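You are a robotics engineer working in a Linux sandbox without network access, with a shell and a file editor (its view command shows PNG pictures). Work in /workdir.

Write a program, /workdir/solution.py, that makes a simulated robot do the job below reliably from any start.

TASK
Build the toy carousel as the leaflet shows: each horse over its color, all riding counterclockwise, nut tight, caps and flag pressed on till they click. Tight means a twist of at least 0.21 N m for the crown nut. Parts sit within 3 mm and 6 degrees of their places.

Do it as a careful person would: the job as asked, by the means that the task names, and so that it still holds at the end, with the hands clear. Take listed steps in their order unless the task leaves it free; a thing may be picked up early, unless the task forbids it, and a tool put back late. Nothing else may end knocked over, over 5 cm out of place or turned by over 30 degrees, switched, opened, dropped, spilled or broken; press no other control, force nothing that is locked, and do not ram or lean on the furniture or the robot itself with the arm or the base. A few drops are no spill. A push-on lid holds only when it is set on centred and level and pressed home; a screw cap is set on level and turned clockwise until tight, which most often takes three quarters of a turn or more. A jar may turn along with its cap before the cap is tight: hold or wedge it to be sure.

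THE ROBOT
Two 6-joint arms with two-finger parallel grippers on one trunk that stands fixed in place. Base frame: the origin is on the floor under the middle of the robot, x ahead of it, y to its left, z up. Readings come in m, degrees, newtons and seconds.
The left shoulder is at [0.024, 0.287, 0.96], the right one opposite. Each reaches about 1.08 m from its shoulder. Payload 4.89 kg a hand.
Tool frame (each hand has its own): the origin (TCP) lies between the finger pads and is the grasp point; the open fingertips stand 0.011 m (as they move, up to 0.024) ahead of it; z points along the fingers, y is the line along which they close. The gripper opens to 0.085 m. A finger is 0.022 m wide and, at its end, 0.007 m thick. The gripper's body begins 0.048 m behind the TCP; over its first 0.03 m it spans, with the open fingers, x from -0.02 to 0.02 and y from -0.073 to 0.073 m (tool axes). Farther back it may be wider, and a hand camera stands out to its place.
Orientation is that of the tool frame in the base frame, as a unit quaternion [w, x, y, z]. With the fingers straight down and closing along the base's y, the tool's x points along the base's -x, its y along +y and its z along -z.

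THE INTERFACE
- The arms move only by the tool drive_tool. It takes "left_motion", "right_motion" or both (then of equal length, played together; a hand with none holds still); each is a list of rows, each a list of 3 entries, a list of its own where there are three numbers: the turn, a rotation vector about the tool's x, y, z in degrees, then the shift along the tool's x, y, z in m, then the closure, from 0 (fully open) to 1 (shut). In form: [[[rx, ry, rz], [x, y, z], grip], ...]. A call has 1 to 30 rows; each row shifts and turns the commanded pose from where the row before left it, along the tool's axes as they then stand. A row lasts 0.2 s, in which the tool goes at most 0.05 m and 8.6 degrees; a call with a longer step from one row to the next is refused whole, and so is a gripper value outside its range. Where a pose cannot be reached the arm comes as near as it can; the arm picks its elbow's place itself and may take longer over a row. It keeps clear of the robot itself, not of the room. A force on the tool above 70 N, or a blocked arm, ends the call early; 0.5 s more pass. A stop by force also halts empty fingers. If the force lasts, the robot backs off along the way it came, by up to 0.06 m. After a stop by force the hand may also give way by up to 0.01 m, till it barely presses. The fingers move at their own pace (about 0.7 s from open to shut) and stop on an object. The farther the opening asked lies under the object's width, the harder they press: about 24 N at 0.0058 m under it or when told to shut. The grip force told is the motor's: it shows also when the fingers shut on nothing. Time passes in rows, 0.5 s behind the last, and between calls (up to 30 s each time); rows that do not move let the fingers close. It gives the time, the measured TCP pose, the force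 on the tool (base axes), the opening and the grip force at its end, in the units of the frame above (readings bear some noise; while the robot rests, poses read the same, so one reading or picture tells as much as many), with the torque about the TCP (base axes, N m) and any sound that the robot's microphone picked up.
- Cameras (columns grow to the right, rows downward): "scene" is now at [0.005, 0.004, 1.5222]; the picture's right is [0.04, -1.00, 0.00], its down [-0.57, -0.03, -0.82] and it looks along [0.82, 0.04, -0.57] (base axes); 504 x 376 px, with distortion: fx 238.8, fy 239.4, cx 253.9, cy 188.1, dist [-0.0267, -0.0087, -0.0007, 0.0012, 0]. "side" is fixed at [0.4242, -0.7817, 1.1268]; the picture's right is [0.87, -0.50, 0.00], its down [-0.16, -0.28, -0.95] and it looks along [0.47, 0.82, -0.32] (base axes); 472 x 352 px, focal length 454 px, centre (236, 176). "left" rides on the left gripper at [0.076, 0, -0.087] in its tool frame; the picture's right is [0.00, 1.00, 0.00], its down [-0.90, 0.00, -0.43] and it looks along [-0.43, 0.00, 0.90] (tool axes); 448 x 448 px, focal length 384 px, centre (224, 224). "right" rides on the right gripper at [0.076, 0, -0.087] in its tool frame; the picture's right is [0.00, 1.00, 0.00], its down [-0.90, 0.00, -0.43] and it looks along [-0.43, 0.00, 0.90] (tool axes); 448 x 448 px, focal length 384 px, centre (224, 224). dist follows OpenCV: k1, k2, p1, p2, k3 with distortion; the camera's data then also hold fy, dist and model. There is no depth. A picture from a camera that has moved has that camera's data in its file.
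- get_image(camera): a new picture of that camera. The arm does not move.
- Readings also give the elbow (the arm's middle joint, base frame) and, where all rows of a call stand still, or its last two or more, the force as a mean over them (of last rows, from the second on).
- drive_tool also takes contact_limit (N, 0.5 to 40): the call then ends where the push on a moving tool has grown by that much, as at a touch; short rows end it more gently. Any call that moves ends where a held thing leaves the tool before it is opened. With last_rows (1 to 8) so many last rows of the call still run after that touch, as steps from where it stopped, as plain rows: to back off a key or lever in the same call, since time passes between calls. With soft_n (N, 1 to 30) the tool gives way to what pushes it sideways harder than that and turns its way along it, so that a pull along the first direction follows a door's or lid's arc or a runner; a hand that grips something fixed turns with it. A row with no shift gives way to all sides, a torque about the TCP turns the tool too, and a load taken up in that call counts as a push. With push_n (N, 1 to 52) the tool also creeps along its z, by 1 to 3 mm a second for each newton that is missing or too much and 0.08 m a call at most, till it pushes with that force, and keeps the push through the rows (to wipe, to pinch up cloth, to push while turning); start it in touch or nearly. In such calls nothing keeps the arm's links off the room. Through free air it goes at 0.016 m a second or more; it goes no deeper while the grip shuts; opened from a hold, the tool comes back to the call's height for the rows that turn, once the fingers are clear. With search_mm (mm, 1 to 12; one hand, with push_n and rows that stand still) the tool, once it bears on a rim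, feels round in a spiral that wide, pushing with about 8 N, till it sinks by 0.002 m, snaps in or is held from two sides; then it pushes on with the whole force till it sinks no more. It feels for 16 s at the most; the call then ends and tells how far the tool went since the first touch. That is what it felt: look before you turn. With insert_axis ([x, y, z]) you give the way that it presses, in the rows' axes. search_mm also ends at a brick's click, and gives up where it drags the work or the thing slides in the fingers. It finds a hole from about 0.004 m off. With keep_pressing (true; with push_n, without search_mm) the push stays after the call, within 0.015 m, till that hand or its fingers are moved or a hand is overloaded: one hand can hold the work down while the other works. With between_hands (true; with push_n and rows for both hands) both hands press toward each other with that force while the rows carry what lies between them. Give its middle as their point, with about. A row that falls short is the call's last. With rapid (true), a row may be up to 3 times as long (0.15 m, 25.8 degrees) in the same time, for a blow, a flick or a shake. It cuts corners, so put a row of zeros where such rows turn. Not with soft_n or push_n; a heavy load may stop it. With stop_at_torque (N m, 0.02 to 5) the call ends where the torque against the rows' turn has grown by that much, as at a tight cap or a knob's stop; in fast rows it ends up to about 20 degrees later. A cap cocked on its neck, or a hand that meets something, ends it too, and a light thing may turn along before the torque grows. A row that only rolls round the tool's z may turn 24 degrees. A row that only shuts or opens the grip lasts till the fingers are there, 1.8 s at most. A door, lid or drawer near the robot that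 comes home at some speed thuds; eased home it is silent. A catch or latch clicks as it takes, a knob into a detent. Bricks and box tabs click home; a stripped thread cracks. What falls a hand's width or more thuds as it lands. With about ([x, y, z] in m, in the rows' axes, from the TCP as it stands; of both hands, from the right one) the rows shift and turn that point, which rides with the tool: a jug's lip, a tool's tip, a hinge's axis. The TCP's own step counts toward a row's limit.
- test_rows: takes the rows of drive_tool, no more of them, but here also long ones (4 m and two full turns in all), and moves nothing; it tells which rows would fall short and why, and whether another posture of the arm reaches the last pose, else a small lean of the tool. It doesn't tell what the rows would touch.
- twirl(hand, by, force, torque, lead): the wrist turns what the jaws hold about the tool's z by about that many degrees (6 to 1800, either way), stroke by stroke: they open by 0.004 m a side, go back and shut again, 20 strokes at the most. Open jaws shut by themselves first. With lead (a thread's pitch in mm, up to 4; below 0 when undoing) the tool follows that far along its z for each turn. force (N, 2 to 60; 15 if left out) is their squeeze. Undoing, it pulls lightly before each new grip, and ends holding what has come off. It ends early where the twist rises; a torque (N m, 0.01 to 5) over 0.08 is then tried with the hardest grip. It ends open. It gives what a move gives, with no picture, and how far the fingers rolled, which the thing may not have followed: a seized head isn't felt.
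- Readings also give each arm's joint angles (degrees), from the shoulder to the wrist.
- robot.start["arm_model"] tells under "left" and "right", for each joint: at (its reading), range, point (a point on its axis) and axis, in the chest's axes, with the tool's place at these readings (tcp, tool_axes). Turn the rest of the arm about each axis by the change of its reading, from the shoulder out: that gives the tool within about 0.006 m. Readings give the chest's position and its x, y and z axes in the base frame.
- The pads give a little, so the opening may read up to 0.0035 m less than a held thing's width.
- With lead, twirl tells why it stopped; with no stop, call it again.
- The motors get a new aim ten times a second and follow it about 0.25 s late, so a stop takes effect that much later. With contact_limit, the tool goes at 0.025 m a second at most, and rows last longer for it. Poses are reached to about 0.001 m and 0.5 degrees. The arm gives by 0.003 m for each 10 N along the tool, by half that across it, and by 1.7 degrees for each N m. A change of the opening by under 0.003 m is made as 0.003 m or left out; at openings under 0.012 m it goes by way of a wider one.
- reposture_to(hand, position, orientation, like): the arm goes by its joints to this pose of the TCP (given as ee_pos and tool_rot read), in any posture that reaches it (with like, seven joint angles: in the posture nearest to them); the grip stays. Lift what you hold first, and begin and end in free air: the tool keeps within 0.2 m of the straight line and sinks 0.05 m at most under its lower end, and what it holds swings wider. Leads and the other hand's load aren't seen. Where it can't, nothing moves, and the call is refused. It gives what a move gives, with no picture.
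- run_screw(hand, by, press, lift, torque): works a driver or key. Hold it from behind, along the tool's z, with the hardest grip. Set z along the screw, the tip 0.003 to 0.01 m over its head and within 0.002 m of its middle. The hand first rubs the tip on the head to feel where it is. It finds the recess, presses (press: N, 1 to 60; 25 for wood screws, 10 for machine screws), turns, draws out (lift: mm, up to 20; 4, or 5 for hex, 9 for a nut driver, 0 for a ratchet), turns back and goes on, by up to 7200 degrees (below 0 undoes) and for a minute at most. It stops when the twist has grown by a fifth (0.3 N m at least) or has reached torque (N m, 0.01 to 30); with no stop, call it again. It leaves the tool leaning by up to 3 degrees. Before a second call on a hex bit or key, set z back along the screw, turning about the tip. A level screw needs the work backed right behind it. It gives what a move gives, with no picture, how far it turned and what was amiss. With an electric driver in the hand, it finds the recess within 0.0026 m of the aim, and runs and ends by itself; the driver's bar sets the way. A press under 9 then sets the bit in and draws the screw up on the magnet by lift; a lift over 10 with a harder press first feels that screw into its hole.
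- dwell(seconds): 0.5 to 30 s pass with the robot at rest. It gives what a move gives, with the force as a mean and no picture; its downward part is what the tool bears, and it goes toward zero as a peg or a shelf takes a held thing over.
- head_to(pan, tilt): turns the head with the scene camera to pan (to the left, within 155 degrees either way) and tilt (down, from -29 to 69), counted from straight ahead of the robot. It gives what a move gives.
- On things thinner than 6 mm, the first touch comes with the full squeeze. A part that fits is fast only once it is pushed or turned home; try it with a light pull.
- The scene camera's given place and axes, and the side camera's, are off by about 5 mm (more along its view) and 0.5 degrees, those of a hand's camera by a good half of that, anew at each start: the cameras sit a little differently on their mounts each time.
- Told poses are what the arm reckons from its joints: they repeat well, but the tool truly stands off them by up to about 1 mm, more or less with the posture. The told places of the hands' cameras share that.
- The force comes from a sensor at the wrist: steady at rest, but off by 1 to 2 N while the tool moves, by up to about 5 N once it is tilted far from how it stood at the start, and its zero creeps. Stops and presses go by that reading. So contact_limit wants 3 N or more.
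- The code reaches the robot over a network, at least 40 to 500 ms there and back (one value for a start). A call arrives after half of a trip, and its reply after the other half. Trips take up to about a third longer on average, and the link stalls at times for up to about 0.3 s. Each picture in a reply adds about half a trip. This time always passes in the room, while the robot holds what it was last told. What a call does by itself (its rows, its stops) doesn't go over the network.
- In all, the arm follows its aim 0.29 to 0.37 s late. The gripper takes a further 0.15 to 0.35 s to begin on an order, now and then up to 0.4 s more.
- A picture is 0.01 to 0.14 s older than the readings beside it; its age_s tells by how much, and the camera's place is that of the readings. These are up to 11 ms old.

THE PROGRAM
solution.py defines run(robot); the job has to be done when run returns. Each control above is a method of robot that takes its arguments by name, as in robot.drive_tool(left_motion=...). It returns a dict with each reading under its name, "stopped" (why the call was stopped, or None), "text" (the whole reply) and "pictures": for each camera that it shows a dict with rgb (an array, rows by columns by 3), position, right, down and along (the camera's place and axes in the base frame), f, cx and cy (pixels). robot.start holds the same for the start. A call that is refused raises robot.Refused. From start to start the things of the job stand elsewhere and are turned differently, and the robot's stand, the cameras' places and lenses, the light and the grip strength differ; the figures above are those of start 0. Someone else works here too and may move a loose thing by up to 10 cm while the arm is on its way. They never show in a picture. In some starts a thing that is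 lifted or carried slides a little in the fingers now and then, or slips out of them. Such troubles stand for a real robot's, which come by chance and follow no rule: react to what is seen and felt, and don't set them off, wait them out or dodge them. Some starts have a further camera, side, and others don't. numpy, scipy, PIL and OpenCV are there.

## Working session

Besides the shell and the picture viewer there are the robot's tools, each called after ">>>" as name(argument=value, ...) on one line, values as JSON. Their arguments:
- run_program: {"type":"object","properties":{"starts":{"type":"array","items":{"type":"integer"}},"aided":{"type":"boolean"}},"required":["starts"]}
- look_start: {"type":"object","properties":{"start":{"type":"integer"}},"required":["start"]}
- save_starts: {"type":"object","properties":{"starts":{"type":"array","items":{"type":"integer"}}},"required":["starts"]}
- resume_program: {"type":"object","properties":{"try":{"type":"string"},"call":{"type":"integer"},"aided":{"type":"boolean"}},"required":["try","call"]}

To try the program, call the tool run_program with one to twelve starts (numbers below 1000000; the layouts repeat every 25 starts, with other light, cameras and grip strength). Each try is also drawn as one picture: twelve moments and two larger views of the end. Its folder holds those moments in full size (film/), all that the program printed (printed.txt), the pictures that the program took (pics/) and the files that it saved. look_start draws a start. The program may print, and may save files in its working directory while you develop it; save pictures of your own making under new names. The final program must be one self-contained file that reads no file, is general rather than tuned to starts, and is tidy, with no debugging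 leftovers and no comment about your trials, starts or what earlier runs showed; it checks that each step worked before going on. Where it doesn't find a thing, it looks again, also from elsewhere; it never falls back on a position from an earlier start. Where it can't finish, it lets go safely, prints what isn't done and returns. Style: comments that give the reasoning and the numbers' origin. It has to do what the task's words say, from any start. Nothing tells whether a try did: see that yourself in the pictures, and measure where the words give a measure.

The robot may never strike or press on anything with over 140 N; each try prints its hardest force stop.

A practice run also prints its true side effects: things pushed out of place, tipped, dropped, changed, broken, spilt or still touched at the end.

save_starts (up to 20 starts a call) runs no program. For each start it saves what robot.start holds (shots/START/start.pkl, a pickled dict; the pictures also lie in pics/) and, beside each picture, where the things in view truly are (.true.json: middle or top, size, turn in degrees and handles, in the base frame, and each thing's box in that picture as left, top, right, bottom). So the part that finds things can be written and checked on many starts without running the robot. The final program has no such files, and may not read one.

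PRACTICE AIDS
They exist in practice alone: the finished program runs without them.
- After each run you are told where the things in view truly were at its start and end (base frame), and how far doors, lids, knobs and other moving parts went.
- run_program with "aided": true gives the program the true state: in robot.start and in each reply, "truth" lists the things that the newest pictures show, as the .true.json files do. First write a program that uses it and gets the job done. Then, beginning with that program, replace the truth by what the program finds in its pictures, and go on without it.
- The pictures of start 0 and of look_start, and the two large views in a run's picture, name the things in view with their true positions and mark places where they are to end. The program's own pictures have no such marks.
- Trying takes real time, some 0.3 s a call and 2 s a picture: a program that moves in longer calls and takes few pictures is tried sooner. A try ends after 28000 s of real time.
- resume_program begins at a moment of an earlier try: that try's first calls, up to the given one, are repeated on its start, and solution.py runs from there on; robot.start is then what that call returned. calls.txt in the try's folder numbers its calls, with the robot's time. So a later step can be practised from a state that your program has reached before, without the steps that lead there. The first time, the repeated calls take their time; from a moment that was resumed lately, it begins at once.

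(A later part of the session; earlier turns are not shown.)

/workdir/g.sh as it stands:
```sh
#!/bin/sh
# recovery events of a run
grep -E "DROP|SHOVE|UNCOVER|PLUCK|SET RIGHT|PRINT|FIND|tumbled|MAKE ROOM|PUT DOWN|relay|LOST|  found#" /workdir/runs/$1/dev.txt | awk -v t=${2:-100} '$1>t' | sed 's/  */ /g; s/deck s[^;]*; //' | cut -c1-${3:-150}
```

>>> run_program(starts=[59,60,61,62,63,64], aided=true)

```text
start 59: the program ran to its end; ended at 2228 s after 975 calls; force stops 0; side effects: cs nut on the floor; picture: runs/022_start59/film.png
truly, at the start (base frame, m): carousel deck middle [0.817, 0.059, 0.843], turned -94.0 degrees; center column middle [0.643, 0.139, 0.792], turned -165.0 degrees; horse pole middle [0.92, -0.171, 0.799], turned 171.0 degrees; carousel horse middle [0.78, -0.201, 0.772], turned -89.0 degrees; horse pole middle [0.913, -0.218, 0.799], turned 171.0 degrees; carousel horse middle [0.826, -0.112, 0.772], turned -83.0 degrees; horse pole middle [0.905, -0.266, 0.799], turned 171.0 degrees; carousel horse middle [0.685, -0.322, 0.772], turned 113.0 degrees; horse pole middle [0.898, -0.313, 0.799], turned 171.0 degrees; carousel horse middle [0.77, -0.315, 0.772], turned -98.0 degrees; horse pole middle [0.89, -0.36, 0.799], turned 171.0 degrees; carousel horse middle [0.73, -0.221, 0.772], turned 94.0 degrees; striped canopy middle [0.859, 0.307, 0.768], turned -176.0 degrees; pole cap middle [1.058, -0.199, 0.748], turned 48.0 degrees; pole cap middle [0.828, -0.32, 0.748], turned 140.0 degrees; pole cap middle [0.82, -0.359, 0.748], turned 103.0 degrees
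truly, at the end (base frame, m): carousel deck middle [0.816, 0.059, 0.843], turned -93.0 degrees; center column middle [0.816, 0.059, 0.822], turned -136.0 degrees; horse pole middle [0.797, 0.128, 0.804], turned -175.0 degrees; carousel horse middle [0.744, 0.061, 0.816], turned -92.0 degrees; horse pole middle [0.744, 0.061, 0.804], turned 50.0 degrees; carousel horse middle [0.791, -0.008, 0.816], turned -21.0 degrees; horse pole middle [0.873, 0.014, 0.804], turned -179.0 degrees; carousel horse middle [0.873, 0.014, 0.816], turned 52.0 degrees; horse pole middle [0.791, -0.009, 0.804], turned 114.0 degrees; carousel horse middle [0.877, 0.098, 0.816], turned 123.0 degrees; horse pole middle [0.876, 0.098, 0.804], turned -128.0 degrees; carousel horse middle [0.797, 0.127, 0.816], turned -164.0 degrees; striped canopy middle [0.719, -0.309, 0.768], turned 123.0 degrees; pole cap middle [0.744, 0.061, 0.857], turned -7.0 degrees; pole cap middle [0.797, 0.128, 0.857], turned 93.0 degrees; pole cap middle [0.791, -0.009, 0.857], turned 133.0 degrees
Trouble: dropped on purpose
Trouble: dropped on purpose
Trouble: the fingers met something on their way down
Trouble: dropped on purpose
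Trouble: dropped on purpose
Trouble: dropped on purpose
Trouble: the nut was not found
Trouble: the nut was not found
Trouble: the nut was not found
Trouble: the nut was not found
Trouble: the nut was not found
Trouble: the nut was not found
Trouble: the nut was not found
Trouble: the nut was not found
Trouble: the nut was not found
Trouble: the nut was not found
Trouble: the nut was not found
Trouble: the nut was not found
Giving up: the nut was not found
Not done: canopy (1 of 1).
Not done: nut (1 of 1).
Not done: flag (1 of 1).

start 60: the program ran to its end; ended at 1004 s after 333 calls; force stops 0; side effects: none; picture: runs/022_start60/film.png
truly, at the start (base frame, m): carousel deck middle [0.814, 0.02, 0.843], turned -93.0 degrees; center column middle [0.688, 0.228, 0.792], turned -151.0 degrees; horse pole middle [0.92, -0.158, 0.799], turned -156.0 degrees; carousel horse middle [0.771, -0.201, 0.772], turned -111.0 degrees; horse pole middle [0.939, -0.202, 0.799], turned -156.0 degrees; carousel horse middle [0.84, -0.156, 0.772], turned -86.0 degrees; horse pole middle [0.959, -0.246, 0.799], turned -156.0 degrees; carousel horse middle [0.758, -0.305, 0.772], turned 83.0 degrees; horse pole middle [0.978, -0.289, 0.799], turned -156.0 degrees; carousel horse middle [0.717, -0.438, 0.772], turned -82.0 degrees; horse pole middle [0.998, -0.333, 0.799], turned -156.0 degrees; carousel horse middle [0.84, -0.249, 0.772], turned 88.0 degrees; striped canopy middle [0.848, 0.314, 0.768], turned -95.0 degrees; pole cap middle [0.631, -0.117, 0.748], turned -46.0 degrees; pole cap middle [0.72, -0.371, 0.748], turned 134.0 degrees; pole cap middle [0.948, -0.444, 0.748], turned -59.0 degrees
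truly, at the end (base frame, m): carousel deck middle [0.813, 0.02, 0.843], turned -93.0 degrees; center column middle [0.813, 0.02, 0.822], turned -157.0 degrees; horse pole middle [0.873, 0.06, 0.804], turned -86.0 degrees; carousel horse middle [0.771, 0.017, 0.802], turned -131.0 degrees; horse pole middle [0.869, -0.025, 0.804], turned -149.0 degrees; carousel horse middle [0.79, -0.048, 0.817], turned -21.0 degrees; horse pole middle [0.794, 0.09, 0.804], turned -105.0 degrees; carousel horse middle [0.732, 0.176, 0.748], turned 130.0 degrees; horse pole middle [0.789, -0.048, 0.804], turned -141.0 degrees; carousel horse middle [0.873, 0.06, 0.816], turned 123.0 degrees; horse pole middle [0.742, 0.024, 0.804], turned -120.0 degrees; carousel horse middle [0.672, 0.189, 0.748], turned -101.0 degrees; striped canopy middle [0.848, 0.314, 0.768], turned -95.0 degrees; pole cap middle [0.631, -0.117, 0.748], turned -46.0 degrees; pole cap middle [0.72, -0.371, 0.748], turned 134.0 degrees; pole cap middle [0.948, -0.444, 0.748], turned -59.0 degrees
Trouble: dropped on purpose
Trouble: dropped on purpose
Trouble: dropped on purpose
Trouble: the fingers met something on their way down
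Trouble: the yellow horse is not where it was
Trouble: the fingers met something on their way down
Trouble: the fingers met something on their way down
Trouble: the fingers met something on their way down
Trouble: the fingers met something on their way down
Trouble: the fingers met something on their way down
Trouble: the fingers met something on their way down
Trouble: the fingers met something on their way down
Trouble: the fingers met something on their way down
Trouble: the fingers met something on their way down
Trouble: the fingers met something on their way down
Giving up: the fingers met something on their way down
Not done: horse (3 of 5).
Not done: cap (5 of 5).
Not done: canopy (1 of 1).
Not done: nut (1 of 1).
Not done: flag (1 of 1).

start 61: the program ran to its end; ended at 1728 s after 567 calls; force stops 0; side effects: none; picture: runs/022_start61/film.png
truly, at the start (base frame, m): carousel deck middle [0.807, -0.024, 0.843], turned -92.0 degrees; center column middle [0.631, 0.182, 0.792], turned -152.0 degrees; horse pole middle [0.994, -0.201, 0.799], turned 165.0 degrees; carousel horse middle [0.746, -0.236, 0.772], turned -88.0 degrees; horse pole middle [0.981, -0.247, 0.799], turned 165.0 degrees; carousel horse middle [0.87, -0.208, 0.772], turned -57.0 degrees; horse pole middle [0.968, -0.293, 0.799], turned 165.0 degrees; carousel horse middle [0.651, -0.307, 0.772], turned 81.0 degrees; horse pole middle [0.956, -0.34, 0.799], turned 165.0 degrees; carousel horse middle [0.746, -0.364, 0.772], turned -101.0 degrees; horse pole middle [0.943, -0.386, 0.799], turned 165.0 degrees; carousel horse middle [0.848, -0.335, 0.772], turned 52.0 degrees; striped canopy middle [0.819, 0.229, 0.768], turned -74.0 degrees; pole cap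 middle [0.65, -0.378, 0.748], turned -1.0 degrees; pole cap middle [0.998, -0.046, 0.748], turned -118.0 degrees; pole cap middle [0.646, -0.433, 0.748], turned 0.0 degrees
truly, at the end (base frame, m): carousel deck middle [0.807, -0.024, 0.843], turned -92.0 degrees; center column middle [0.806, -0.024, 0.822], turned -149.0 degrees; horse pole middle [0.782, -0.091, 0.804], turned 162.0 degrees; carousel horse middle [0.734, -0.022, 0.816], turned -92.0 degrees; horse pole middle [0.786, 0.046, 0.804], turned -134.0 degrees; carousel horse middle [0.783, -0.092, 0.816], turned -18.0 degrees; horse pole middle [0.864, -0.066, 0.804], turned -178.0 degrees; carousel horse middle [0.865, -0.065, 0.817], turned 53.0 degrees; horse pole middle [0.866, 0.017, 0.804], turned 172.0 degrees; carousel horse middle [0.866, 0.017, 0.816], turned 124.0 degrees; horse pole middle [0.735, -0.022, 0.804], turned -177.0 degrees; carousel horse middle [0.786, 0.046, 0.816], turned -163.0 degrees; striped canopy middle [0.819, 0.229, 0.768], turned -74.0 degrees; pole cap middle [0.866, 0.017, 0.857], turned 75.0 degrees; pole cap middle [0.782, -0.091, 0.857], turned -117.0 degrees; pole cap middle [0.786, 0.046, 0.857], turned -5.0 degrees
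Trouble: dropped on purpose
Trouble: dropped on purpose
Trouble: the green horse does not get to its place as it is held
Trouble: dropped on purpose
Trouble: dropped on purpose
Trouble: no way was found to bring a cap to its place
Trouble: no way was found to bring a cap to its place
Trouble: no way was found to bring a cap to its place
Trouble: no way was found to bring a cap to its place
Trouble: no way was found to bring a cap to its place
Trouble: no way was found to bring a cap to its place
Trouble: no way was found to bring a cap to its place
Trouble: no way was found to bring a cap to its place
Trouble: no way was found to bring a cap to its place
Trouble: no way was found to bring a cap to its place
Trouble: no way was found to bring a cap to its place
Trouble: no way was found to bring a cap to its place
Giving up: no way was found to bring a cap to its place
Not done: cap (1 of 5).
Not done: canopy (1 of 1).
Not done: nut (1 of 1).
Not done: flag (1 of 1).

start 62: the program ran to its end; ended at 2466 s after 851 calls; force stops 0; side effects: none; picture: runs/022_start62/film.png
truly, at the start (base frame, m): carousel deck middle [0.871, -0.097, 0.843], turned 178.0 degrees; center column middle [0.69, -0.099, 0.792], turned -116.0 degrees; horse pole middle [0.945, -0.248, 0.799], turned -170.0 degrees; carousel horse middle [0.813, -0.354, 0.772], turned -110.0 degrees; horse pole middle [0.953, -0.295, 0.799], turned -170.0 degrees; carousel horse middle [0.885, -0.265, 0.772], turned -81.0 degrees; horse pole middle [0.962, -0.343, 0.799], turned -170.0 degrees; carousel horse middle [0.754, -0.432, 0.772], turned 107.0 degrees; horse pole middle [0.97, -0.39, 0.799], turned -170.0 degrees; carousel horse middle [0.843, -0.488, 0.772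], turned -74.0 degrees; horse pole middle [0.978, -0.437, 0.799], turned -170.0 degrees; carousel horse middle [0.896, -0.425, 0.772], turned 92.0 degrees; striped canopy middle [0.912, 0.176, 0.768], turned 13.0 degrees; pole cap middle [0.751, -0.317, 0.748], turned -89.0 degrees; pole cap middle [1.09, -0.162, 0.748], turned -78.0 degrees; pole cap middle [0.761, -0.517, 0.748], turned 93.0 degrees
truly, at the end (base frame, m): carousel deck middle [0.87, -0.096, 0.843], turned 178.0 degrees; center column middle [0.87, -0.096, 0.822], turned -71.0 degrees; horse pole middle [0.94, -0.076, 0.804], turned -114.0 degrees; carousel horse middle [0.869, -0.024, 0.817], turned 177.0 degrees; horse pole middle [0.86, -0.183, 0.778], turned 125.0 degrees; carousel horse middle [0.803, -0.072, 0.816], turned -110.0 degrees; horse pole middle [0.87, -0.024, 0.804], turned -133.0 degrees; carousel horse middle [0.827, -0.153, 0.816], turned -37.0 degrees; horse pole middle [0.827, -0.153, 0.804], turned -145.0 degrees; carousel horse middle [0.89, -0.162, 0.778], turned -58.0 degrees; horse pole middle [0.803, -0.072, 0.804], turned -140.0 degrees; carousel horse middle [0.94, -0.076, 0.816], turned 106.0 degrees; striped canopy middle [0.871, -0.096, 0.892], turned -27.0 degrees; pole cap middle [0.94, -0.076, 0.857], turned 169.0 degrees; pole cap middle [0.904, -0.152, 0.778], turned 126.0 degrees; pole cap middle [0.868, -0.025, 0.857], turned 86.0 degrees
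Trouble: dropped on purpose
Trouble: dropped on purpose
Trouble: dropped on purpose
Trouble: dropped on purpose
Trouble: no way was found to bring a cap to its place
Trouble: no way was found to bring a cap to its place
Trouble: no way was found to bring a cap to its place
Trouble: the fingers met something on their way down
Trouble: the fingers met something on their way down
Trouble: dropped on purpose
Trouble: dropped on purpose

start 63: the program ran to its end; ended at 2025 s after 751 calls; force stops 0; side effects: none; picture: runs/022_start63/film.png
truly, at the start (base frame, m): carousel deck middle [0.866, -0.039, 0.843], turned -79.0 degrees; center column middle [0.626, 0.004, 0.792], turned -152.0 degrees; horse pole middle [0.926, -0.264, 0.799], turned 176.0 degrees; carousel horse middle [0.634, -0.239, 0.772], turned -123.0 degrees; horse pole middle [0.923, -0.312, 0.799], turned 176.0 degrees; carousel horse middle [0.721, -0.275, 0.772], turned -59.0 degrees; horse pole middle [0.92, -0.36, 0.799], turned 176.0 degrees; carousel horse middle [0.777, -0.43, 0.772], turned 113.0 degrees; horse pole middle [0.917, -0.408, 0.799], turned 176.0 degrees; carousel horse middle [0.844, -0.468, 0.772], turned -74.0 degrees; horse pole middle [0.914, -0.456, 0.799], turned 176.0 degrees; carousel horse middle [0.777, -0.299, 0.772], turned 95.0 degrees; striped canopy middle [0.847, 0.267, 0.768], turned -177.0 degrees; pole cap middle [0.687, -0.134, 0.748], turned -128.0 degrees; pole cap middle [0.858, -0.403, 0.748], turned 47.0 degrees; pole cap middle [0.617, -0.386, 0.748], turned -62.0 degrees
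truly, at the end (base frame, m): carousel deck middle [0.862, -0.077, 0.843], turned -78.0 degrees; center column middle [0.861, -0.077, 0.822], turned -177.0 degrees; horse pole middle [0.928, -0.106, 0.804], turned -158.0 degrees; carousel horse middle [0.793, -0.095, 0.817], turned -78.0 degrees; carousel horse middle [0.857, -0.149, 0.817], turned -12.0 degrees; carousel horse middle [0.928, -0.106, 0.816], turned 64.0 degrees; horse pole middle [0.792, -0.094, 0.804], turned -130.0 degrees; carousel horse middle [0.91, -0.023, 0.816], turned 137.0 degrees; horse pole middle [0.856, -0.149, 0.804], turned -145.0 degrees; carousel horse middle [0.825, -0.017, 0.817], turned -150.0 degrees; striped canopy middle [0.862, -0.077, 0.892], turned 137.0 degrees; pole cap middle [0.793, -0.096, 0.857], turned -127.0 degrees; pole cap middle [0.859, -0.15, 0.857], turned 172.0 degrees; crown nut middle [0.862, -0.077, 0.926], turned 17.0 degrees; carousel flag middle [0.864, -0.085, 0.958], turned -76.0 degrees
Trouble: dropped on purpose
Trouble: dropped on purpose
Trouble: dropped on purpose
Trouble: dropped on purpose
Trouble: dropped on purpose
Trouble: dropped on purpose
Trouble: dropped on purpose
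Trouble: stopped in row 4 (right hand): the held thing left the tool; the commanded pose is now the measured one

start 64: the program ran to its end; ended at 2291 s after 686 calls; force stops 0; side effects: cs blue on the floor; picture: runs/022_start64/film.png
truly, at the start (base frame, m): carousel deck middle [0.84, 0.098, 0.843], turned 103.0 degrees; center column middle [0.636, 0.165, 0.792], turned 167.0 degrees; horse pole middle [0.899, -0.086, 0.799], turned -153.0 degrees; carousel horse middle [0.707, -0.093, 0.772], turned -123.0 degrees; horse pole middle [0.92, -0.129, 0.799], turned -153.0 degrees; carousel horse middle [0.818, -0.092, 0.772], turned -54.0 degrees; horse pole middle [0.942, -0.172, 0.799], turned -153.0 degrees; carousel horse middle [0.652, -0.27, 0.772], turned 55.0 degrees; horse pole middle [0.963, -0.214, 0.799], turned -153.0 degrees; carousel horse middle [0.734, -0.249, 0.772], turned -116.0 degrees; horse pole middle [0.985, -0.257, 0.799], turned -153.0 degrees; carousel horse middle [0.828, -0.182, 0.772], turned 76.0 degrees; striped canopy middle [0.855, 0.456, 0.768], turned 102.0 degrees; pole cap middle [0.615, -0.043, 0.748], turned -159.0 degrees; pole cap middle [0.635, -0.338, 0.748], turned 116.0 degrees; pole cap middle [0.834, -0.304, 0.748], turned -168.0 degrees
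truly, at the end (base frame, m): carousel deck middle [0.84, 0.098, 0.843], turned 103.0 degrees; center column middle [0.839, 0.099, 0.822], turned 145.0 degrees; horse pole middle [0.91, 0.115, 0.804], turned 173.0 degrees; carousel horse middle [0.909, 0.116, 0.817], turned 103.0 degrees; horse pole middle [0.878, 0.037, 0.804], turned -119.0 degrees; carousel horse middle [0.744, 0.059, 0.008], turned -148.0 degrees; horse pole middle [0.847, 0.17, 0.804], turned -165.0 degrees; carousel horse middle [0.665, -0.133, 0.748], turned 84.0 degrees; horse pole middle [0.793, 0.044, 0.804], turned -111.0 degrees; carousel horse middle [0.793, 0.044, 0.816], turned -40.0 degrees; horse pole middle [0.774, 0.127, 0.804], turned 122.0 degrees; carousel horse middle [0.879, 0.037, 0.817], turned 31.0 degrees; striped canopy middle [0.855, 0.456, 0.768], turned 102.0 degrees; pole cap middle [0.615, -0.043, 0.748], turned -159.0 degrees; pole cap middle [0.635, -0.338, 0.748], turned 116.0 degrees; pole cap middle [0.834, -0.304, 0.748], turned -168.0 degrees
Trouble: dropped on purpose
Trouble: dropped on purpose
Trouble: dropped on purpose
Trouble: dropped on purpose
Trouble: dropped on purpose
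Trouble: the pink horse slipped out of the fingers
Trouble: the blue horse slipped out of the fingers
Trouble: the blue horse slipped out of the fingers
Trouble: the blue horse was not found
Trouble: the blue horse was not found
Trouble: the blue horse was not found
Trouble: the blue horse was not found
Trouble: the blue horse was not found
Trouble: the blue horse was not found
Trouble: the blue horse was not found
Trouble: the blue horse was not found
Trouble: the blue horse was not found
Trouble: the blue horse was not found
Giving up: the blue horse was not found
Not done: horse (2 of 5).
Not done: cap (5 of 5).
Not done: canopy (1 of 1).
Not done: nut (1 of 1).
Not done: flag (1 of 1).
```

```bash
cd /workdir; ./g.sh 022_start62 100 170 | head -90
```

```text
 109.4 DROP column row 10 of 14 [860.3 -92.3 983.4]
 109.4 PRINT Trouble: dropped on purpose
 113.5 FIND column
 132.6 tumbled#24 3 s0.93 a0.58 g0.89 h1.00 [ 835.4 -109.3 786.8] l90 6s
 132.6 found#24 column [ 808.4 -210.7 786.7] lean 90 E[-0.1 0. -1.2] t90
 132.6 PLAN column None right cost 10.9 relay tilt 15/15 11.1s
 163.4 PUT DOWN column [663. 142.8 757.6]
 177.4 FIND column
 201.8 tumbled#30 3 s0.98 a0.67 g0.91 h1.00 [737.2 216.8 756.4] l90 7s
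 201.8 found#30 column [737.2 216.8 757.8] lean 90 E[-1. -0.2 -0.2] t90
 201.8 PLAN column None left cost 11.5 relay tilt 45/45 1.5s
 222.7 PUT DOWN column [700. 180. 738.7]
 506.0 DROP pink horse row 9 of 20 [ 878.4 -191.3 893.4]
 506.0 PRINT Trouble: dropped on purpose
 510.1 FIND pink horse
 533.0 tumbled#58 3 s0.93 a0.60 g0.75 h1.00 [ 849.3 -271.7 746.7] l90 31s
 533.0 found#58 pink horse [ 849.3 -271.7 746.5] lean 90 E[-0.5 0.5 -1.5] t90 y0
 649.5 PLAN white horse white right cost 8.3 relay tilt 0/0 17.6s
 682.4 PUT DOWN white horse [690.5 -10. 738.5]
 721.8 DROP white horse row 11 of 25 [774.1 -52.9 945.2]
 721.8 PRINT Trouble: dropped on purpose
 725.7 FIND white horse
 757.0 tumbled#72 3 s0.87 a0.55 g0.89 h1.00 [672.9 -76.4 747.4] l90 31s
 757.0 found#72 white horse [672.9 -76.4 746.8] lean 90 E[-0.3 -0.1 -1.4] t90 y0
 757.0 PLAN white horse white left cost 18.8 relay tilt 45/45 13.1s
 806.0 PUT DOWN white horse [689.8 -10.5 739.2]
 866.6 PLAN pink horse pink right cost 17.0 relay tilt 52/38 7.6s
 896.2 PUT DOWN pink horse [680.4 -0.3 738.7]
1023.2 DROP cap@green row 11 of 12 [ 907.5 -174. 864. ]
1023.2 PRINT Trouble: dropped on purpose
1027.3 FIND cap@green
1044.9 tumbled#91 3 s0.99 a0.72 g0.96 h1.00 [ 892.1 -185.5 777. ] l89 4s
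1044.9 found#91 cap@green [ 892.1 -185.5 777. ] lean 89 E[-0.9 0.7 -0.8] t90
1166.5 SHOVE cap@green ('right', array([ 860.1, -205.6, 795.1]), array([48., 0., 0.]), 'tilt 50')
1186.5 FIND cap@green
1207.6 tumbled#106 3 s0.89 a0.51 g0.97 h1.00 [ 910.4 -173.4 771. ] l49 4s
1207.6 found#106 cap@green [ 910.4 -173.4 771. ] lean 49 E[ 1.3 1.5 -1.6] t90
1207.6 SHOVE cap@green None
1207.6 MAKE ROOM cap@green None 0s
1207.6 PLUCK False
1207.6 PRINT Trouble: no way was found to bring a cap to its place
1207.6 FIND cap@green
1242.6 tumbled#110 3 s0.89 a0.50 g0.96 h1.00 [ 910. -174.1 771.8] l52 4s
1242.6 found#110 cap@green [ 910. -174.1 771.8] lean 52 E[ 1.2 1.2 -1.1] t90
1242.6 SHOVE cap@green None
1242.6 MAKE ROOM cap@green None 0s
1242.6 PLUCK False
1242.6 PRINT Trouble: no way was found to bring a cap to its place
1242.6 FIND cap@green
1274.5 tumbled#114 3 s0.90 a0.53 g0.96 h1.00 [ 909.9 -173.6 771.6] l54 4s
1274.5 found#114 cap@green [ 909.9 -173.6 771.6] lean 54 E[ 1.3 1.5 -1.5] t90
1274.5 SHOVE cap@green None
1274.5 MAKE ROOM cap@green None 0s
1274.5 PLUCK False
1274.5 PRINT Trouble: no way was found to bring a cap to its place
1274.5 FIND cap@green
1306.2 tumbled#118 3 s0.99 a0.65 g0.98 h1.00 [ 921.6 -174.4 777.3] l89 4s
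1306.2 found#118 cap@green [ 921.6 -174.4 777.3] lean 89 E[-1.2 -0.2 -0.5] t90
1306.2 SHOVE cap@green None
1306.2 MAKE ROOM cap@green None 0s
1342.2 PRINT Trouble: the fingers met something on their way down
1342.2 SHOVE cap@green None
1342.2 MAKE ROOM cap@green None 0s
1362.9 PRINT Trouble: the fingers met something on their way down
1362.9 SHOVE cap@green ('right', array([ 939.7, -187.1, 795.4]), array([-82.7, -30.1, 0. ]), 'tilt 50')
1378.8 look#121 r c504 2.2s flag s0.25 h1.00 n3 d[0. 0. 0.] l91.5 ; cap@green s0.02 h1.00 n54 d[0. 0. 0.] l89.1 E[61.1 53.7 29.5] t90 LOST
1378.8 FIND cap@green
1387.3 found#122 cap@green [ 849.7 -238.6 747.2] lean 89 E[-0.7 0.2 -0.7] t90
1387.3 PLAN cap blue right cost 15.7 relay tilt 1/0 10.3s
1409.5 PUT DOWN cap [653.8 -5.5 747.4]
1424.7 FIND cap@blue
1449.0 tumbled#128 3 s0.99 a0.69 g0.93 h1.00 [653.8 -5.4 747.3] l92 3s
1449.0 found#128 cap@blue [653.8 -5.4 748. ] lean 92 E[-1. 0. -0.4] t90
1449.0 PLAN cap blue left cost 15.5 relay tilt 55/37 2.5s
1468.9 PUT DOWN cap [660. 0. 741.3]
1634.7 SET RIGHT yellow horse
1739.1 DROP canopy row 9 of 17 [912.6 37.5 937.5]
1739.1 PRINT Trouble: dropped on purpose
1743.0 FIND canopy
1759.8 tumbled#164 3 s0.96 a0.62 g0.91 h1.00 [921.9 75.8 755. ] l9 6s
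1759.8 found#164 canopy [921.9 75.8 754.6] lean 9 E[-0.8 -0.2 -2. ] t9
1876.8 SET RIGHT pink horse
1958.6 PLAN canopy None right cost 6.9 relay tilt 24/30 4.5s
1979.5 PUT DOWN canopy [ 760. -320. 738.5]
2304.2 PLAN flag None left cost 13.1 relay tilt 54/38 6.1s
2328.4 PUT DOWN flag [660.7 -8.1 741.2]
2332.6 DROP flag row 10 of 24 [707.4 12.7 769.8]
2332.6 PRINT Trouble: dropped on purpose
2336.5 FIND flag
2361.6 tumbled#212 3 s0.98 a0.66 g0.90 h1.00 [708.5 49.3 748. ] l90 11s
```

```bash
cd /workdir; ./g.sh 022_start60 100 170 | head -60; echo; ./g.sh 022_start64 100 170 | head -70
```

```text
 321.1 DROP yellow horse row 9 of 13 [ 857.5 -106.3 856.4]
 321.1 PRINT Trouble: dropped on purpose
 325.2 FIND yellow horse
 349.0 tumbled#45 3 s0.90 a0.60 g0.67 h1.00 [ 942.8 -117.8 749.2] l90 31s
 349.0 found#45 yellow horse [ 942.8 -117.8 748.5] lean 90 E[ 0.2 -0.3 0.6] t90 y0
 395.4 DROP white horse row 12 of 24 [834.8 -54. 920.9]
 395.4 PRINT Trouble: dropped on purpose
 399.1 FIND white horse
 432.4 tumbled#49 3 s0.26 a0.16 g0.38 h1.00 [1033.2 49.9 773.9] l100 34s
 480.1 tumbled#52 3 s0.90 a0.61 g0.67 h1.00 [918.1 -89.9 765.3] l90 32s
 480.1 found#52 white horse [918.1 -89.9 765.3] lean 90 E[ 0.3 -1.1 1.2] t90 y0
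 565.8 DROP pink horse row 10 of 13 [741.2 23.2 908.7]
 565.8 PRINT Trouble: dropped on purpose
 569.7 FIND pink horse
 599.6 tumbled#60 3 s0.93 a0.63 g0.82 h1.00 [771.2 17.2 771.7] l0 31s
 599.6 found#60 pink horse [771.2 17.2 771.7] lean 0 E[-0.1 -0.2 2.4] t0 y-0
 599.6 PLAN green horse green right cost 7.0 relay tilt 0/0 7.4s
 645.5 PUT DOWN green horse [720.5 180.1 741. ]
 706.3 PLAN yellow horse yellow right cost 20.0 relay tilt 15/15 16.5s
 742.6 PUT DOWN yellow horse [696.6 157.2 749. ]
 759.7 FIND yellow horse
 791.5 tumbled#71 3 s0.62 a0.42 g0.55 h1.00 [696.5 157. 749. ] l90 27s
 791.5 found#71 yellow horse [696.5 157. 748.9] lean 90 E[ 1.2 -0.5 1.1] t90 y-0
 791.5 PLAN yellow horse yellow left cost 16.2 relay tilt 52/38 8.4s
 832.2 PRINT Trouble: the fingers met something on their way down
 832.2 PLAN yellow horse yellow left cost 16.2 relay tilt 52/38 8.4s
 842.4 look#73 l c285 2.3s yellow horse s0.15 h0.87 n224 d[0. 0. 0.] l89.6 E[-8.6 8.1 1.1] t90 y-4 LOST
 842.4 PRINT Trouble: the yellow horse is not where it was
 842.4 FIND yellow horse
 851.0 found#74 yellow horse [708.2 147.1 748.9] lean 90 E[ 1.2 -0.7 1.1] t90 y-0
 851.0 PLAN yellow horse yellow left cost 16.3 relay tilt 52/38 7.8s
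 868.3 PRINT Trouble: the fingers met something on their way down
 868.3 PLAN yellow horse yellow left cost 16.3 relay tilt 52/38 8.1s
 882.0 PRINT Trouble: the fingers met something on their way down
 882.0 PLAN yellow horse yellow left cost 16.3 relay tilt 52/38 7.9s
 896.3 PRINT Trouble: the fingers met something on their way down
 896.3 PLAN yellow horse yellow left cost 16.2 relay tilt 52/38 7.9s
 910.8 PRINT Trouble: the fingers met something on their way down
 910.8 PLAN yellow horse yellow left cost 16.2 relay tilt 52/38 8.6s
 925.8 PRINT Trouble: the fingers met something on their way down
 925.8 PLAN yellow horse yellow left cost 16.2 relay tilt 52/38 7.9s
 940.0 PRINT Trouble: the fingers met something on their way down
 940.0 PLAN yellow horse yellow left cost 16.2 relay tilt 52/38 8.2s
 954.6 PRINT Trouble: the fingers met something on their way down
 954.6 PLAN yellow horse yellow left cost 16.2 relay tilt 52/38 8.2s
 969.2 PRINT Trouble: the fingers met something on their way down
 969.2 PLAN yellow horse yellow left cost 16.2 relay tilt 52/38 8.1s
 983.7 PRINT Trouble: the fingers met something on their way down
 983.7 PLAN yellow horse yellow left cost 16.2 relay tilt 52/38 8.5s
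 998.7 PRINT Trouble: the fingers met something on their way down
 998.7 PRINT Giving up: the fingers met something on their way down
1003.3 PRINT Not done: horse (3 of 5).
1003.3 PRINT Not done: cap (5 of 5).
1003.3 PRINT Not done: canopy (1 of 1).
1003.3 PRINT Not done: nut (1 of 1).
1003.3 PRINT Not done: flag (1 of 1).

 101.0 DROP column row 10 of 15 [814.5 109. 960. ]
 101.0 PRINT Trouble: dropped on purpose
 105.0 FIND column
 122.6 tumbled#25 3 s0.91 a0.58 g0.93 h1.00 [793.3 117.8 771.1] l0 7s
 122.6 found#25 column [793.3 117.8 771.1] lean 0 E[-0.7 0.8 1.6] t0
 329.4 DROP pole@yellow row 8 of 19 [911.8 -67.6 841.3]
 329.4 PRINT Trouble: dropped on purpose
 333.4 FIND pole@yellow
 344.4 tumbled#44 3 s0.94 a0.54 g0.85 h1.00 [936.6 -82.4 746.7] l92 6s
 344.4 found#44 pole@yellow [936.6 -82.4 747.7] lean 92 E[ 1.1 1.8 -1.4] t90
 344.4 PLAN pole yellow right cost 22.0 relay tilt 35/38 5.3s
 369.2 PUT DOWN pole [631.6 363.8 745.7]
 386.7 FIND pole@yellow
 412.1 tumbled#50 3 s0.97 a0.64 g0.93 h1.00 [631. 360.6 749. ] l91 4s
 412.1 found#50 pole@yellow [631. 360.6 748.4] lean 91 E[-0.6 0.9 0.7] t90
 465.9 DROP pink horse row 3 of 26 [708. -91.6 785.3]
 465.9 PRINT Trouble: dropped on purpose
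 469.7 FIND pink horse
 502.4 tumbled#58 3 s0.96 a0.62 g0.78 h1.00 [696.5 -81.2 746.9] l90 24s
 502.4 found#58 pink horse [696.5 -81.2 746.8] lean 90 E[-1.2 0.4 -1.4] t90 y-0
 584.2 DROP blue horse row 12 of 32 [827. -13. 880.6]
 584.2 PRINT Trouble: dropped on purpose
 588.0 FIND blue horse
 611.7 tumbled#66 3 s0.96 a0.72 g0.86 h1.00 [774.2 -45.1 746.3] l90 29s
 611.7 found#66 blue horse [774.2 -45.1 746.5] lean 90 E[-0.9 0.2 -1.4] t90 y0
 703.1 DROP yellow horse row 11 of 32 [ 719.2 -134.8 801.7]
 703.1 PRINT Trouble: dropped on purpose
 707.1 FIND yellow horse
 732.6 tumbled#75 3 s0.92 a0.67 g0.80 h1.00 [ 696.1 -136.7 746.9] l90 30s
 732.6 found#75 yellow horse [ 696.1 -136.7 746.5] lean 90 E[-1.3 0.2 -1.3] t90 y0
 732.6 PLAN pink horse pink left cost 18.8 relay tilt 8/8 20.5s
 780.4 PUT DOWN pink horse [631.4 116.8 746.6]
 795.6 FIND pink horse
 819.6 tumbled#81 3 s0.98 a0.64 g0.70 h1.00 [630.9 116.4 749. ] l91 30s
 819.6 found#81 pink horse [630.9 116.4 749.1] lean 91 E[-1.2 -0.3 0.7] t90 y0
 819.6 PLAN pink horse pink right cost 16.4 relay tilt 53/38 7.0s
 867.3 PUT DOWN pink horse [650.3 89.6 740.6]
 873.8 PRINT Trouble: the pink horse slipped out of the fingers
 877.8 FIND pink horse
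 907.2 tumbled#86 3 s0.94 a0.62 g0.60 h1.00 [673.1 103.3 749.3] l90 31s
 907.2 found#86 pink horse [673.1 103.3 748.9] lean 90 E[-1. 0.4 0.7] t90 y-0
 907.2 PLAN pink horse pink left cost 19.1 relay tilt 0/0 15.3s
 950.1 PUT DOWN pink horse [622.4 107.5 748.6]
 963.3 FIND pink horse
 987.8 tumbled#92 3 s0.95 a0.62 g0.68 h1.00 [622.1 107.4 749.3] l90 28s
 987.8 found#92 pink horse [622.1 107.4 748.9] lean 90 E[-0.8 -0.3 0.7] t90 y0
 987.8 PLAN pink horse pink right cost 16.7 relay tilt 45/45 6.2s
1035.5 PUT DOWN pink horse [650.4 89.7 741.3]
1103.1 PLAN blue horse blue right cost 16.6 relay tilt 52/38 7.2s
1129.5 PUT DOWN blue horse [650.3 89.6 740.6]
1131.7 PRINT Trouble: the blue horse slipped out of the fingers
1136.1 FIND blue horse
1163.7 tumbled#103 3 s0.96 a0.70 g0.86 h1.00 [750.1 -62.4 746.6] l90 26s
1163.7 found#103 blue horse [750.1 -62.4 746.7] lean 90 E[ 0.2 0.1 -1.4] t90 y-0
1163.7 PLAN blue horse blue right cost 17.0 relay tilt 45/45 5.1s
1205.7 PUT DOWN blue horse [650.4 89.7 739.2]
1214.5 PRINT Trouble: the blue horse slipped out of the fingers
1219.0 FIND blue horse
1341.7 PRINT Trouble: the blue horse was not found
1341.7 FIND blue horse
1443.8 PRINT Trouble: the blue horse was not found
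1443.8 FIND blue horse
1549.2 PRINT Trouble: the blue horse was not found
1549.2 FIND blue horse
1662.8 PRINT Trouble: the blue horse was not found
1662.8 FIND blue horse
1762.2 PRINT Trouble: the blue horse was not found
1762.2 FIND blue horse
1867.1 PRINT Trouble: the blue horse was not found
1867.1 FIND blue horse
```

```bash
cd /workdir; awk '$1>1630 && $1<2050' runs/022_start62/dev.txt | sed 's/  */ /g; s/deck s[^;]*; //' | grep -v "down\|push" | cut -c1-420; (cd tmp; OMP_NUM_THREADS=1 python tr3.py 022_start62 022_start63)
```

```text
1634.7 look#147 r c599 0.7s yellow horse s0.84 h0.99 n174 d[-0.1 0.2 0.1] l0.3 E[-0.8 -0.2 -0.7] t0 y-0
1634.7 SET RIGHT yellow horse
1634.7 TRUE UP False
1643.3 look#148 r c603 4.6s white horse s0.97 h0.96 n154 d[ 0.1 0.1 -0.3] l0.7 E[ 0.1 -0.1 -1. ] t0 y0 ; green horse s0.19 h1.00 n128 d[ 0.1 0.1 -0.3] l0.4 E[19.7 7.6 37. ] t90 y92 ; pink horse s0.95 h0.98 n217 d[ 0.3 0. -0.3] l0.3 E[ 0.1 0.6 -2. ] t0 y0 ; yellow horse s0.79 h0.17 n30 d[ 0.1 0.2 -0.3] l0.3 E[-0.8 -0. -1. ] t0 y-1 ; blue horse s0.54 h0.34 n60 d[ 0.2 0.2 -0.3] l0.5 E[-0.5 0.6 -1. ] t0 y0
1651.9 look#149 r c605 3.7s green horse s0.09 h1.00 n184 d[0.2 0.2 0. ] l0.4 E[19.9 7.8 37.1] t90 y92 ; yellow horse s0.91 h0.99 n142 d[-0.1 0.3 0. ] l0.5 E[-0.9 0.2 -0.9] t0 y-0 ; blue horse s0.80 h0.64 n79 d[0.1 0. 0. ] l0.6 E[-0.3 0.6 -0.9] t0 y0
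1660.6 look#150 r c607 2.4s green horse s0.12 h1.00 n153 d[-0. -0.2 0.2] l0.4 E[19.9 7.6 37.3] t90 y92
1667.0 look#151 r c609 2.0s green horse s0.22 h1.00 n109 d[-0. 0.1 -0.2] l0.4 E[19.9 7.7 37. ] t90 y92
1671.5 look#152 r c611 2.2s green horse s0.05 h0.99 n182 d[ 0.2 0.1 -0.1] l0.4 E[20.1 7.8 37. ] t90 y92
1676.6 look#153 r c613 2.7s green horse s0.09 h0.99 n155 d[ 0.2 -0. 0.1] l0.4 E[20.2 7.7 37. ] t90 y92
1681.6 look#154 r c615 3.0s green horse s0.22 h0.96 n97 d[-0.4 0.3 -0. ] l0.4 E[19.9 8. 37. ] t90 y92
1687.6 look#155 r c617 3.4s green horse s0.07 h0.99 n216 d[ 0.2 -0.1 -0. ] l0.4 E[20.1 7.9 37. ] t90 y92
1696.0 look#156 r c619 3.1s green horse s0.14 h1.00 n135 d[-0.1 -0.2 0.1] l0.4 E[20. 7.7 37.1] t90 y92
1703.0 look#157 r c621 2.9s green horse s0.18 h1.00 n181 d[-0.4 -0.2 0. ] l0.4 E[19.6 7.4 37.1] t90 y92
1708.5 look#158 r c623 3.3s green horse s0.05 h0.99 n181 d[0.3 0.4 0. ] l0.4 E[19.9 7.8 37.2] t90 y92
1714.8 look#159 r c625 2.7s green horse s0.09 h0.98 n151 d[0.1 0. 0. ] l0.4 E[20. 7.8 37.2] t90 y92
1714.8 TRUE UP True
1714.8 PLAN canopy None left cost 1.7 tilt 22/23 0.2s
1728.5 look#160 l c629 0.2s canopy s1.00 h0.66 n114 d[-1.2 -3. 0.2] l0.0 E[-0.6 0.4 -1.6] t0
1735.4 picked w29.1
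1739.1 | 633 drive_tool heard: thud
1739.1 DROP canopy row 9 of 17 [912.6 37.5 937.5]
1739.1 PRINT Trouble: dropped on purpose
1743.0 FIND canopy
1747.0 look#161 l c638 0.4s deck s0.62 h0.71 n130 d[-1. -0.1 -0.2] l0.0 E[-1.9 -0.5 -1.4] t0 y-0
1759.8 tumbled#164 3 s0.96 a0.62 g0.91 h1.00 [921.9 75.8 755. ] l9 6s
1759.8 found#164 canopy [921.9 75.8 754.6] lean 9 E[-0.8 -0.2 -2. ] t9
1776.3 look#165 r c647 4.1s white horse s0.97 h0.98 n136 d[1.1 0.2 0.2] l0.7 E[ 0.1 -0.1 -0.5] t0 y0 ; green horse s0.16 h0.96 n112 d[1.2 0. 0.2] l0.4 E[19.8 7.5 37.5] t90 y92 ; pink horse s0.92 h0.93 n209 d[0.1 0.3 0.2] l1.0 E[ 0.2 -0.2 -1.6] t1 y-0 ; yellow horse s0.76 h0.20 n30 d[ 1.2 -0. 0.2] l0.5 E[-1. 0.1 -0.5] t0 y-1 ; blue horse s0.45 h0.35 n67 d[ 1.1 -0.1 0.2] l0.6 E[-0.3 0.6 -0.5] t0 y-0
1784.4 look#166 r c649 3.7s green horse s0.08 h0.98 n212 d[ 0.1 0.5 -0.5] l0.4 E[19.8 8.1 37. ] t90 y92 ; yellow horse s0.91 h0.98 n142 d[ 0.1 0.3 -0.5] l0.4 E[-1. 0.4 -1. ] t0 y-0 ; blue horse s0.79 h0.67 n81 d[-0.2 0.3 -0.5] l0.6 E[-0.5 0.9 -1. ] t0 y0
1793.2 look#167 r c651 3.5s green horse s0.15 h0.99 n136 d[ 0.2 -0.3 0.3] l0.4 E[20. 7.8 37.3] t90 y92
1800.7 look#168 r c653 3.1s green horse s0.22 h0.98 n106 d[-0.3 -0. -0.3] l0.4 E[19.7 7.7 36.9] t90 y92
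1806.3 look#169 r c655 3.3s green horse s0.06 h0.99 n184 d[0.4 0.2 0.2] l0.4 E[20.2 7.9 37.1] t90 y92
1812.5 look#170 r c657 3.2s green horse s0.09 h0.99 n154 d[ 0. -0.1 -0.2] l0.4 E[20.2 7.8 36.9] t90 y92
1818.1 look#171 r c659 3.0s green horse s0.21 h0.95 n97 d[-0.3 -0.1 0.3] l0.4 E[19.9 7.7 37.2] t90 y92
1824.1 look#172 r c661 3.4s green horse s0.07 h0.98 n216 d[-0. 0. -0.1] l0.4 E[19.9 7.8 37.1] t90 y92
1832.5 look#173 r c663 3.2s green horse s0.14 h0.98 n130 d[0.2 0. 0. ] l0.4 E[20. 7.8 37.1] t90 y92
1839.7 look#174 r c665 2.9s green horse s0.23 h0.98 n108 d[-0. -0.2 -0.1] l0.4 E[20. 7.6 37. ] t90 y92
1845.1 look#175 r c667 3.2s green horse s0.05 h0.99 n178 d[ 0.1 0.3 -0. ] l0.4 E[20.1 7.9 37. ] t90 y92
1851.3 look#176 r c669 3.0s green horse s0.09 h0.98 n153 d[ 0. -0.2 -0.1] l0.4 E[20.1 7.7 37. ] t90 y92
1862.3 look#177 r c673 0.6s pink horse s0.93 h0.99 n108 d[0.4 0.2 0.1] l0.6 E[ 0.5 0. -1.9] t1 y-0
1876.8 look#178 r c681 0.4s pink horse s0.87 h0.99 n108 d[0.3 0.3 0.4] l0.5 E[-0.3 0.1 -0.6] t0 y-1
1876.8 SET RIGHT pink horse
1876.8 TRUE UP False
1883.4 look#179 r c685 4.6s white horse s0.97 h0.97 n139 d[-0.2 -0.4 0. ] l0.7 E[-0.1 -0.2 -0.6] t0 y0 ; green horse s0.18 h0.99 n137 d[-0.3 -0.4 0. ] l0.4 E[19.5 7.4 37.4] t90 y92 ; pink horse s0.94 h0.98 n230 d[-0.3 -0. 0. ] l0.5 E[-0.6 0. -0.6] t0 y1 ; yellow horse s0.77 h0.17 n30 d[-0.3 -0.3 0. ] l0.4 E[-1.2 -0. -0.6] t0 y-1 ; blue horse s0.46 h0.34 n64 d[-0.2 -0.3 0. ] l0.6 E[-0.6 0.4 -0.6] t0 y0
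1892.0 look#180 r c687 4.2s green horse s0.07 h0.98 n216 d[ 0.3 0.4 -0.3] l0.4 E[19.8 7.8 37.1] t90 y92 ; yellow horse s0.89 h0.99 n143 d[ 0.3 0.3 -0.3] l0.4 E[-1. 0.2 -0.8] t0 y-0 ; blue horse s0.80 h0.65 n81 d[ 0.1 0.3 -0.3] l0.7 E[-0.5 0.8 -0.9] t0 y-0 ; canopy s0.87 h0.99 n89 d[1.3 6.2 0. ] l8.9 E[-0.6 1. -1.2] t9
1901.2 look#181 r c689 3.4s green horse s0.14 h0.99 n136 d[ 0. -0. -0.] l0.4 E[19.9 7.8 37.1] t90 y92
1908.5 look#182 r c691 3.0s green horse s0.23 h0.99 n103 d[-0. -0.1 0. ] l0.4 E[19.9 7.7 37.2] t90 y92
1914.2 look#183 r c693 3.3s green horse s0.06 h0.99 n186 d[0.2 0.2 0.1] l0.4 E[20.1 7.9 37.2] t90 y92
1920.5 look#184 r c695 3.0s green horse s0.09 h0.97 n152 d[ 0. -0.2 -0.2] l0.4 E[20.1 7.7 37. ] t90 y92
1925.8 look#185 r c697 2.8s green horse s0.23 h0.95 n96 d[-0.2 0.2 0.1] l0.4 E[19.9 7.9 37.1] t90 y92
1931.6 look#186 r c699 3.1s green horse s0.08 h0.98 n214 d[0. 0.1 0.1] l0.4 E[20. 7.9 37.2] t90 y92
1939.7 look#187 r c701 3.3s green horse s0.15 h0.99 n137 d[-0.1 -0.2 -0.1] l0.4 E[19.9 7.8 37. ] t90 y92
1946.9 look#188 r c703 2.8s green horse s0.23 h1.00 n104 d[-0.4 -0.2 0.2] l0.4 E[19.6 7.6 37.2] t90 y92
1952.3 look#189 r c705 3.3s green horse s0.05 h0.99 n179 d[ 0.5 0.2 -0. ] l0.4 E[20. 7.8 37.2] t90 y92
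1958.6 look#190 r c707 2.9s green horse s0.08 h0.96 n154 d[ 0.2 0.2 -0.2] l0.4 E[20.2 8. 37. ] t90 y92
1958.6 TRUE UP True
1958.6 PLAN canopy None right cost 6.9 relay tilt 24/30 4.5s
1972.3 look#191 r c711 0.4s canopy s1.00 h0.69 n118 d[ 0.5 -1.3 0. ] l8.9 E[-0.1 -0.3 -1.2] t9
1979.5 picked w29.6
1979.5 PUT DOWN canopy [ 760. -320. 738.5]
1986.6 look#192 r c716 0.4s *canopy s0.98 h0.42 n59 d[-0.4 0.1 0.1] l0.4 E[ 0.1 0.7 -1. ] t0 ; deck s0.67 h0.09 n22 d[0. 0. 0.] l0.0 E[-0.6 -0.2 -1.6] t0 y0
1993.0 touch z 806.5 F [0.2 0.1 0.1]
1996.2 PLAN canopy None right cost 0.4 tilt 8/8 0.4s
2003.1 look#193 r c724 0.4s deck s0.89 h0.92 n188 d[-0.3 -0.3 0.3] l0.0 E[-0.9 -0.5 -1.3] t0 y-0
2008.0 look#194 r c727 0.4s canopy s1.00 h0.83 n131 d[-0.6 -0.3 0. ] l0.2 E[-0.2 0.3 -1.8] t0
2015.2 picked w29.9
2020.2 look#195 r c732 0.4s *canopy s0.81 h0.46 n64 d[-0.1 0. 0.1] l0.2 E[ 0.4 0.3 -1.5] t0 ; deck s0.00 h0.00 n0 d[0. 0. 0.] l0.0 E[-0.6 -0.5 -1.4] t0 y-0
2037.9 wiggle h 21.1 F [ 4.6 1.8 -2.4]
2045.0 look#196 r c741 0.2s canopy s0.90 h0.84 n117 d[ 0.3 0.2 -0.4] l0.0 E[-0.3 0.7 -2.1] t0
2045.0 PLAN nut None left cost 5.9 tilt 22/22 0.3s
022_start62
   pink #161[canopy None] t1 y-22 #178[canopy None] t0 #192[canopy None] t3(3,1)
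   blue 
   yellow #47[pole yellow] t0 #121[none cap 1s] t1 y-32 #147[cap blue le] t0
   green #120[none cap 0s] t3(2,0) y5
   white 
022_start63
   pink 
   blue 
   yellow #73[yellow hors] t1 #91[cap yellow ] t2(2,1) #132[cap pink ri] t0
   green #57[pole blue r] t0 #87[pink horse ] t1 #93[cap green l] t0
   white 
```

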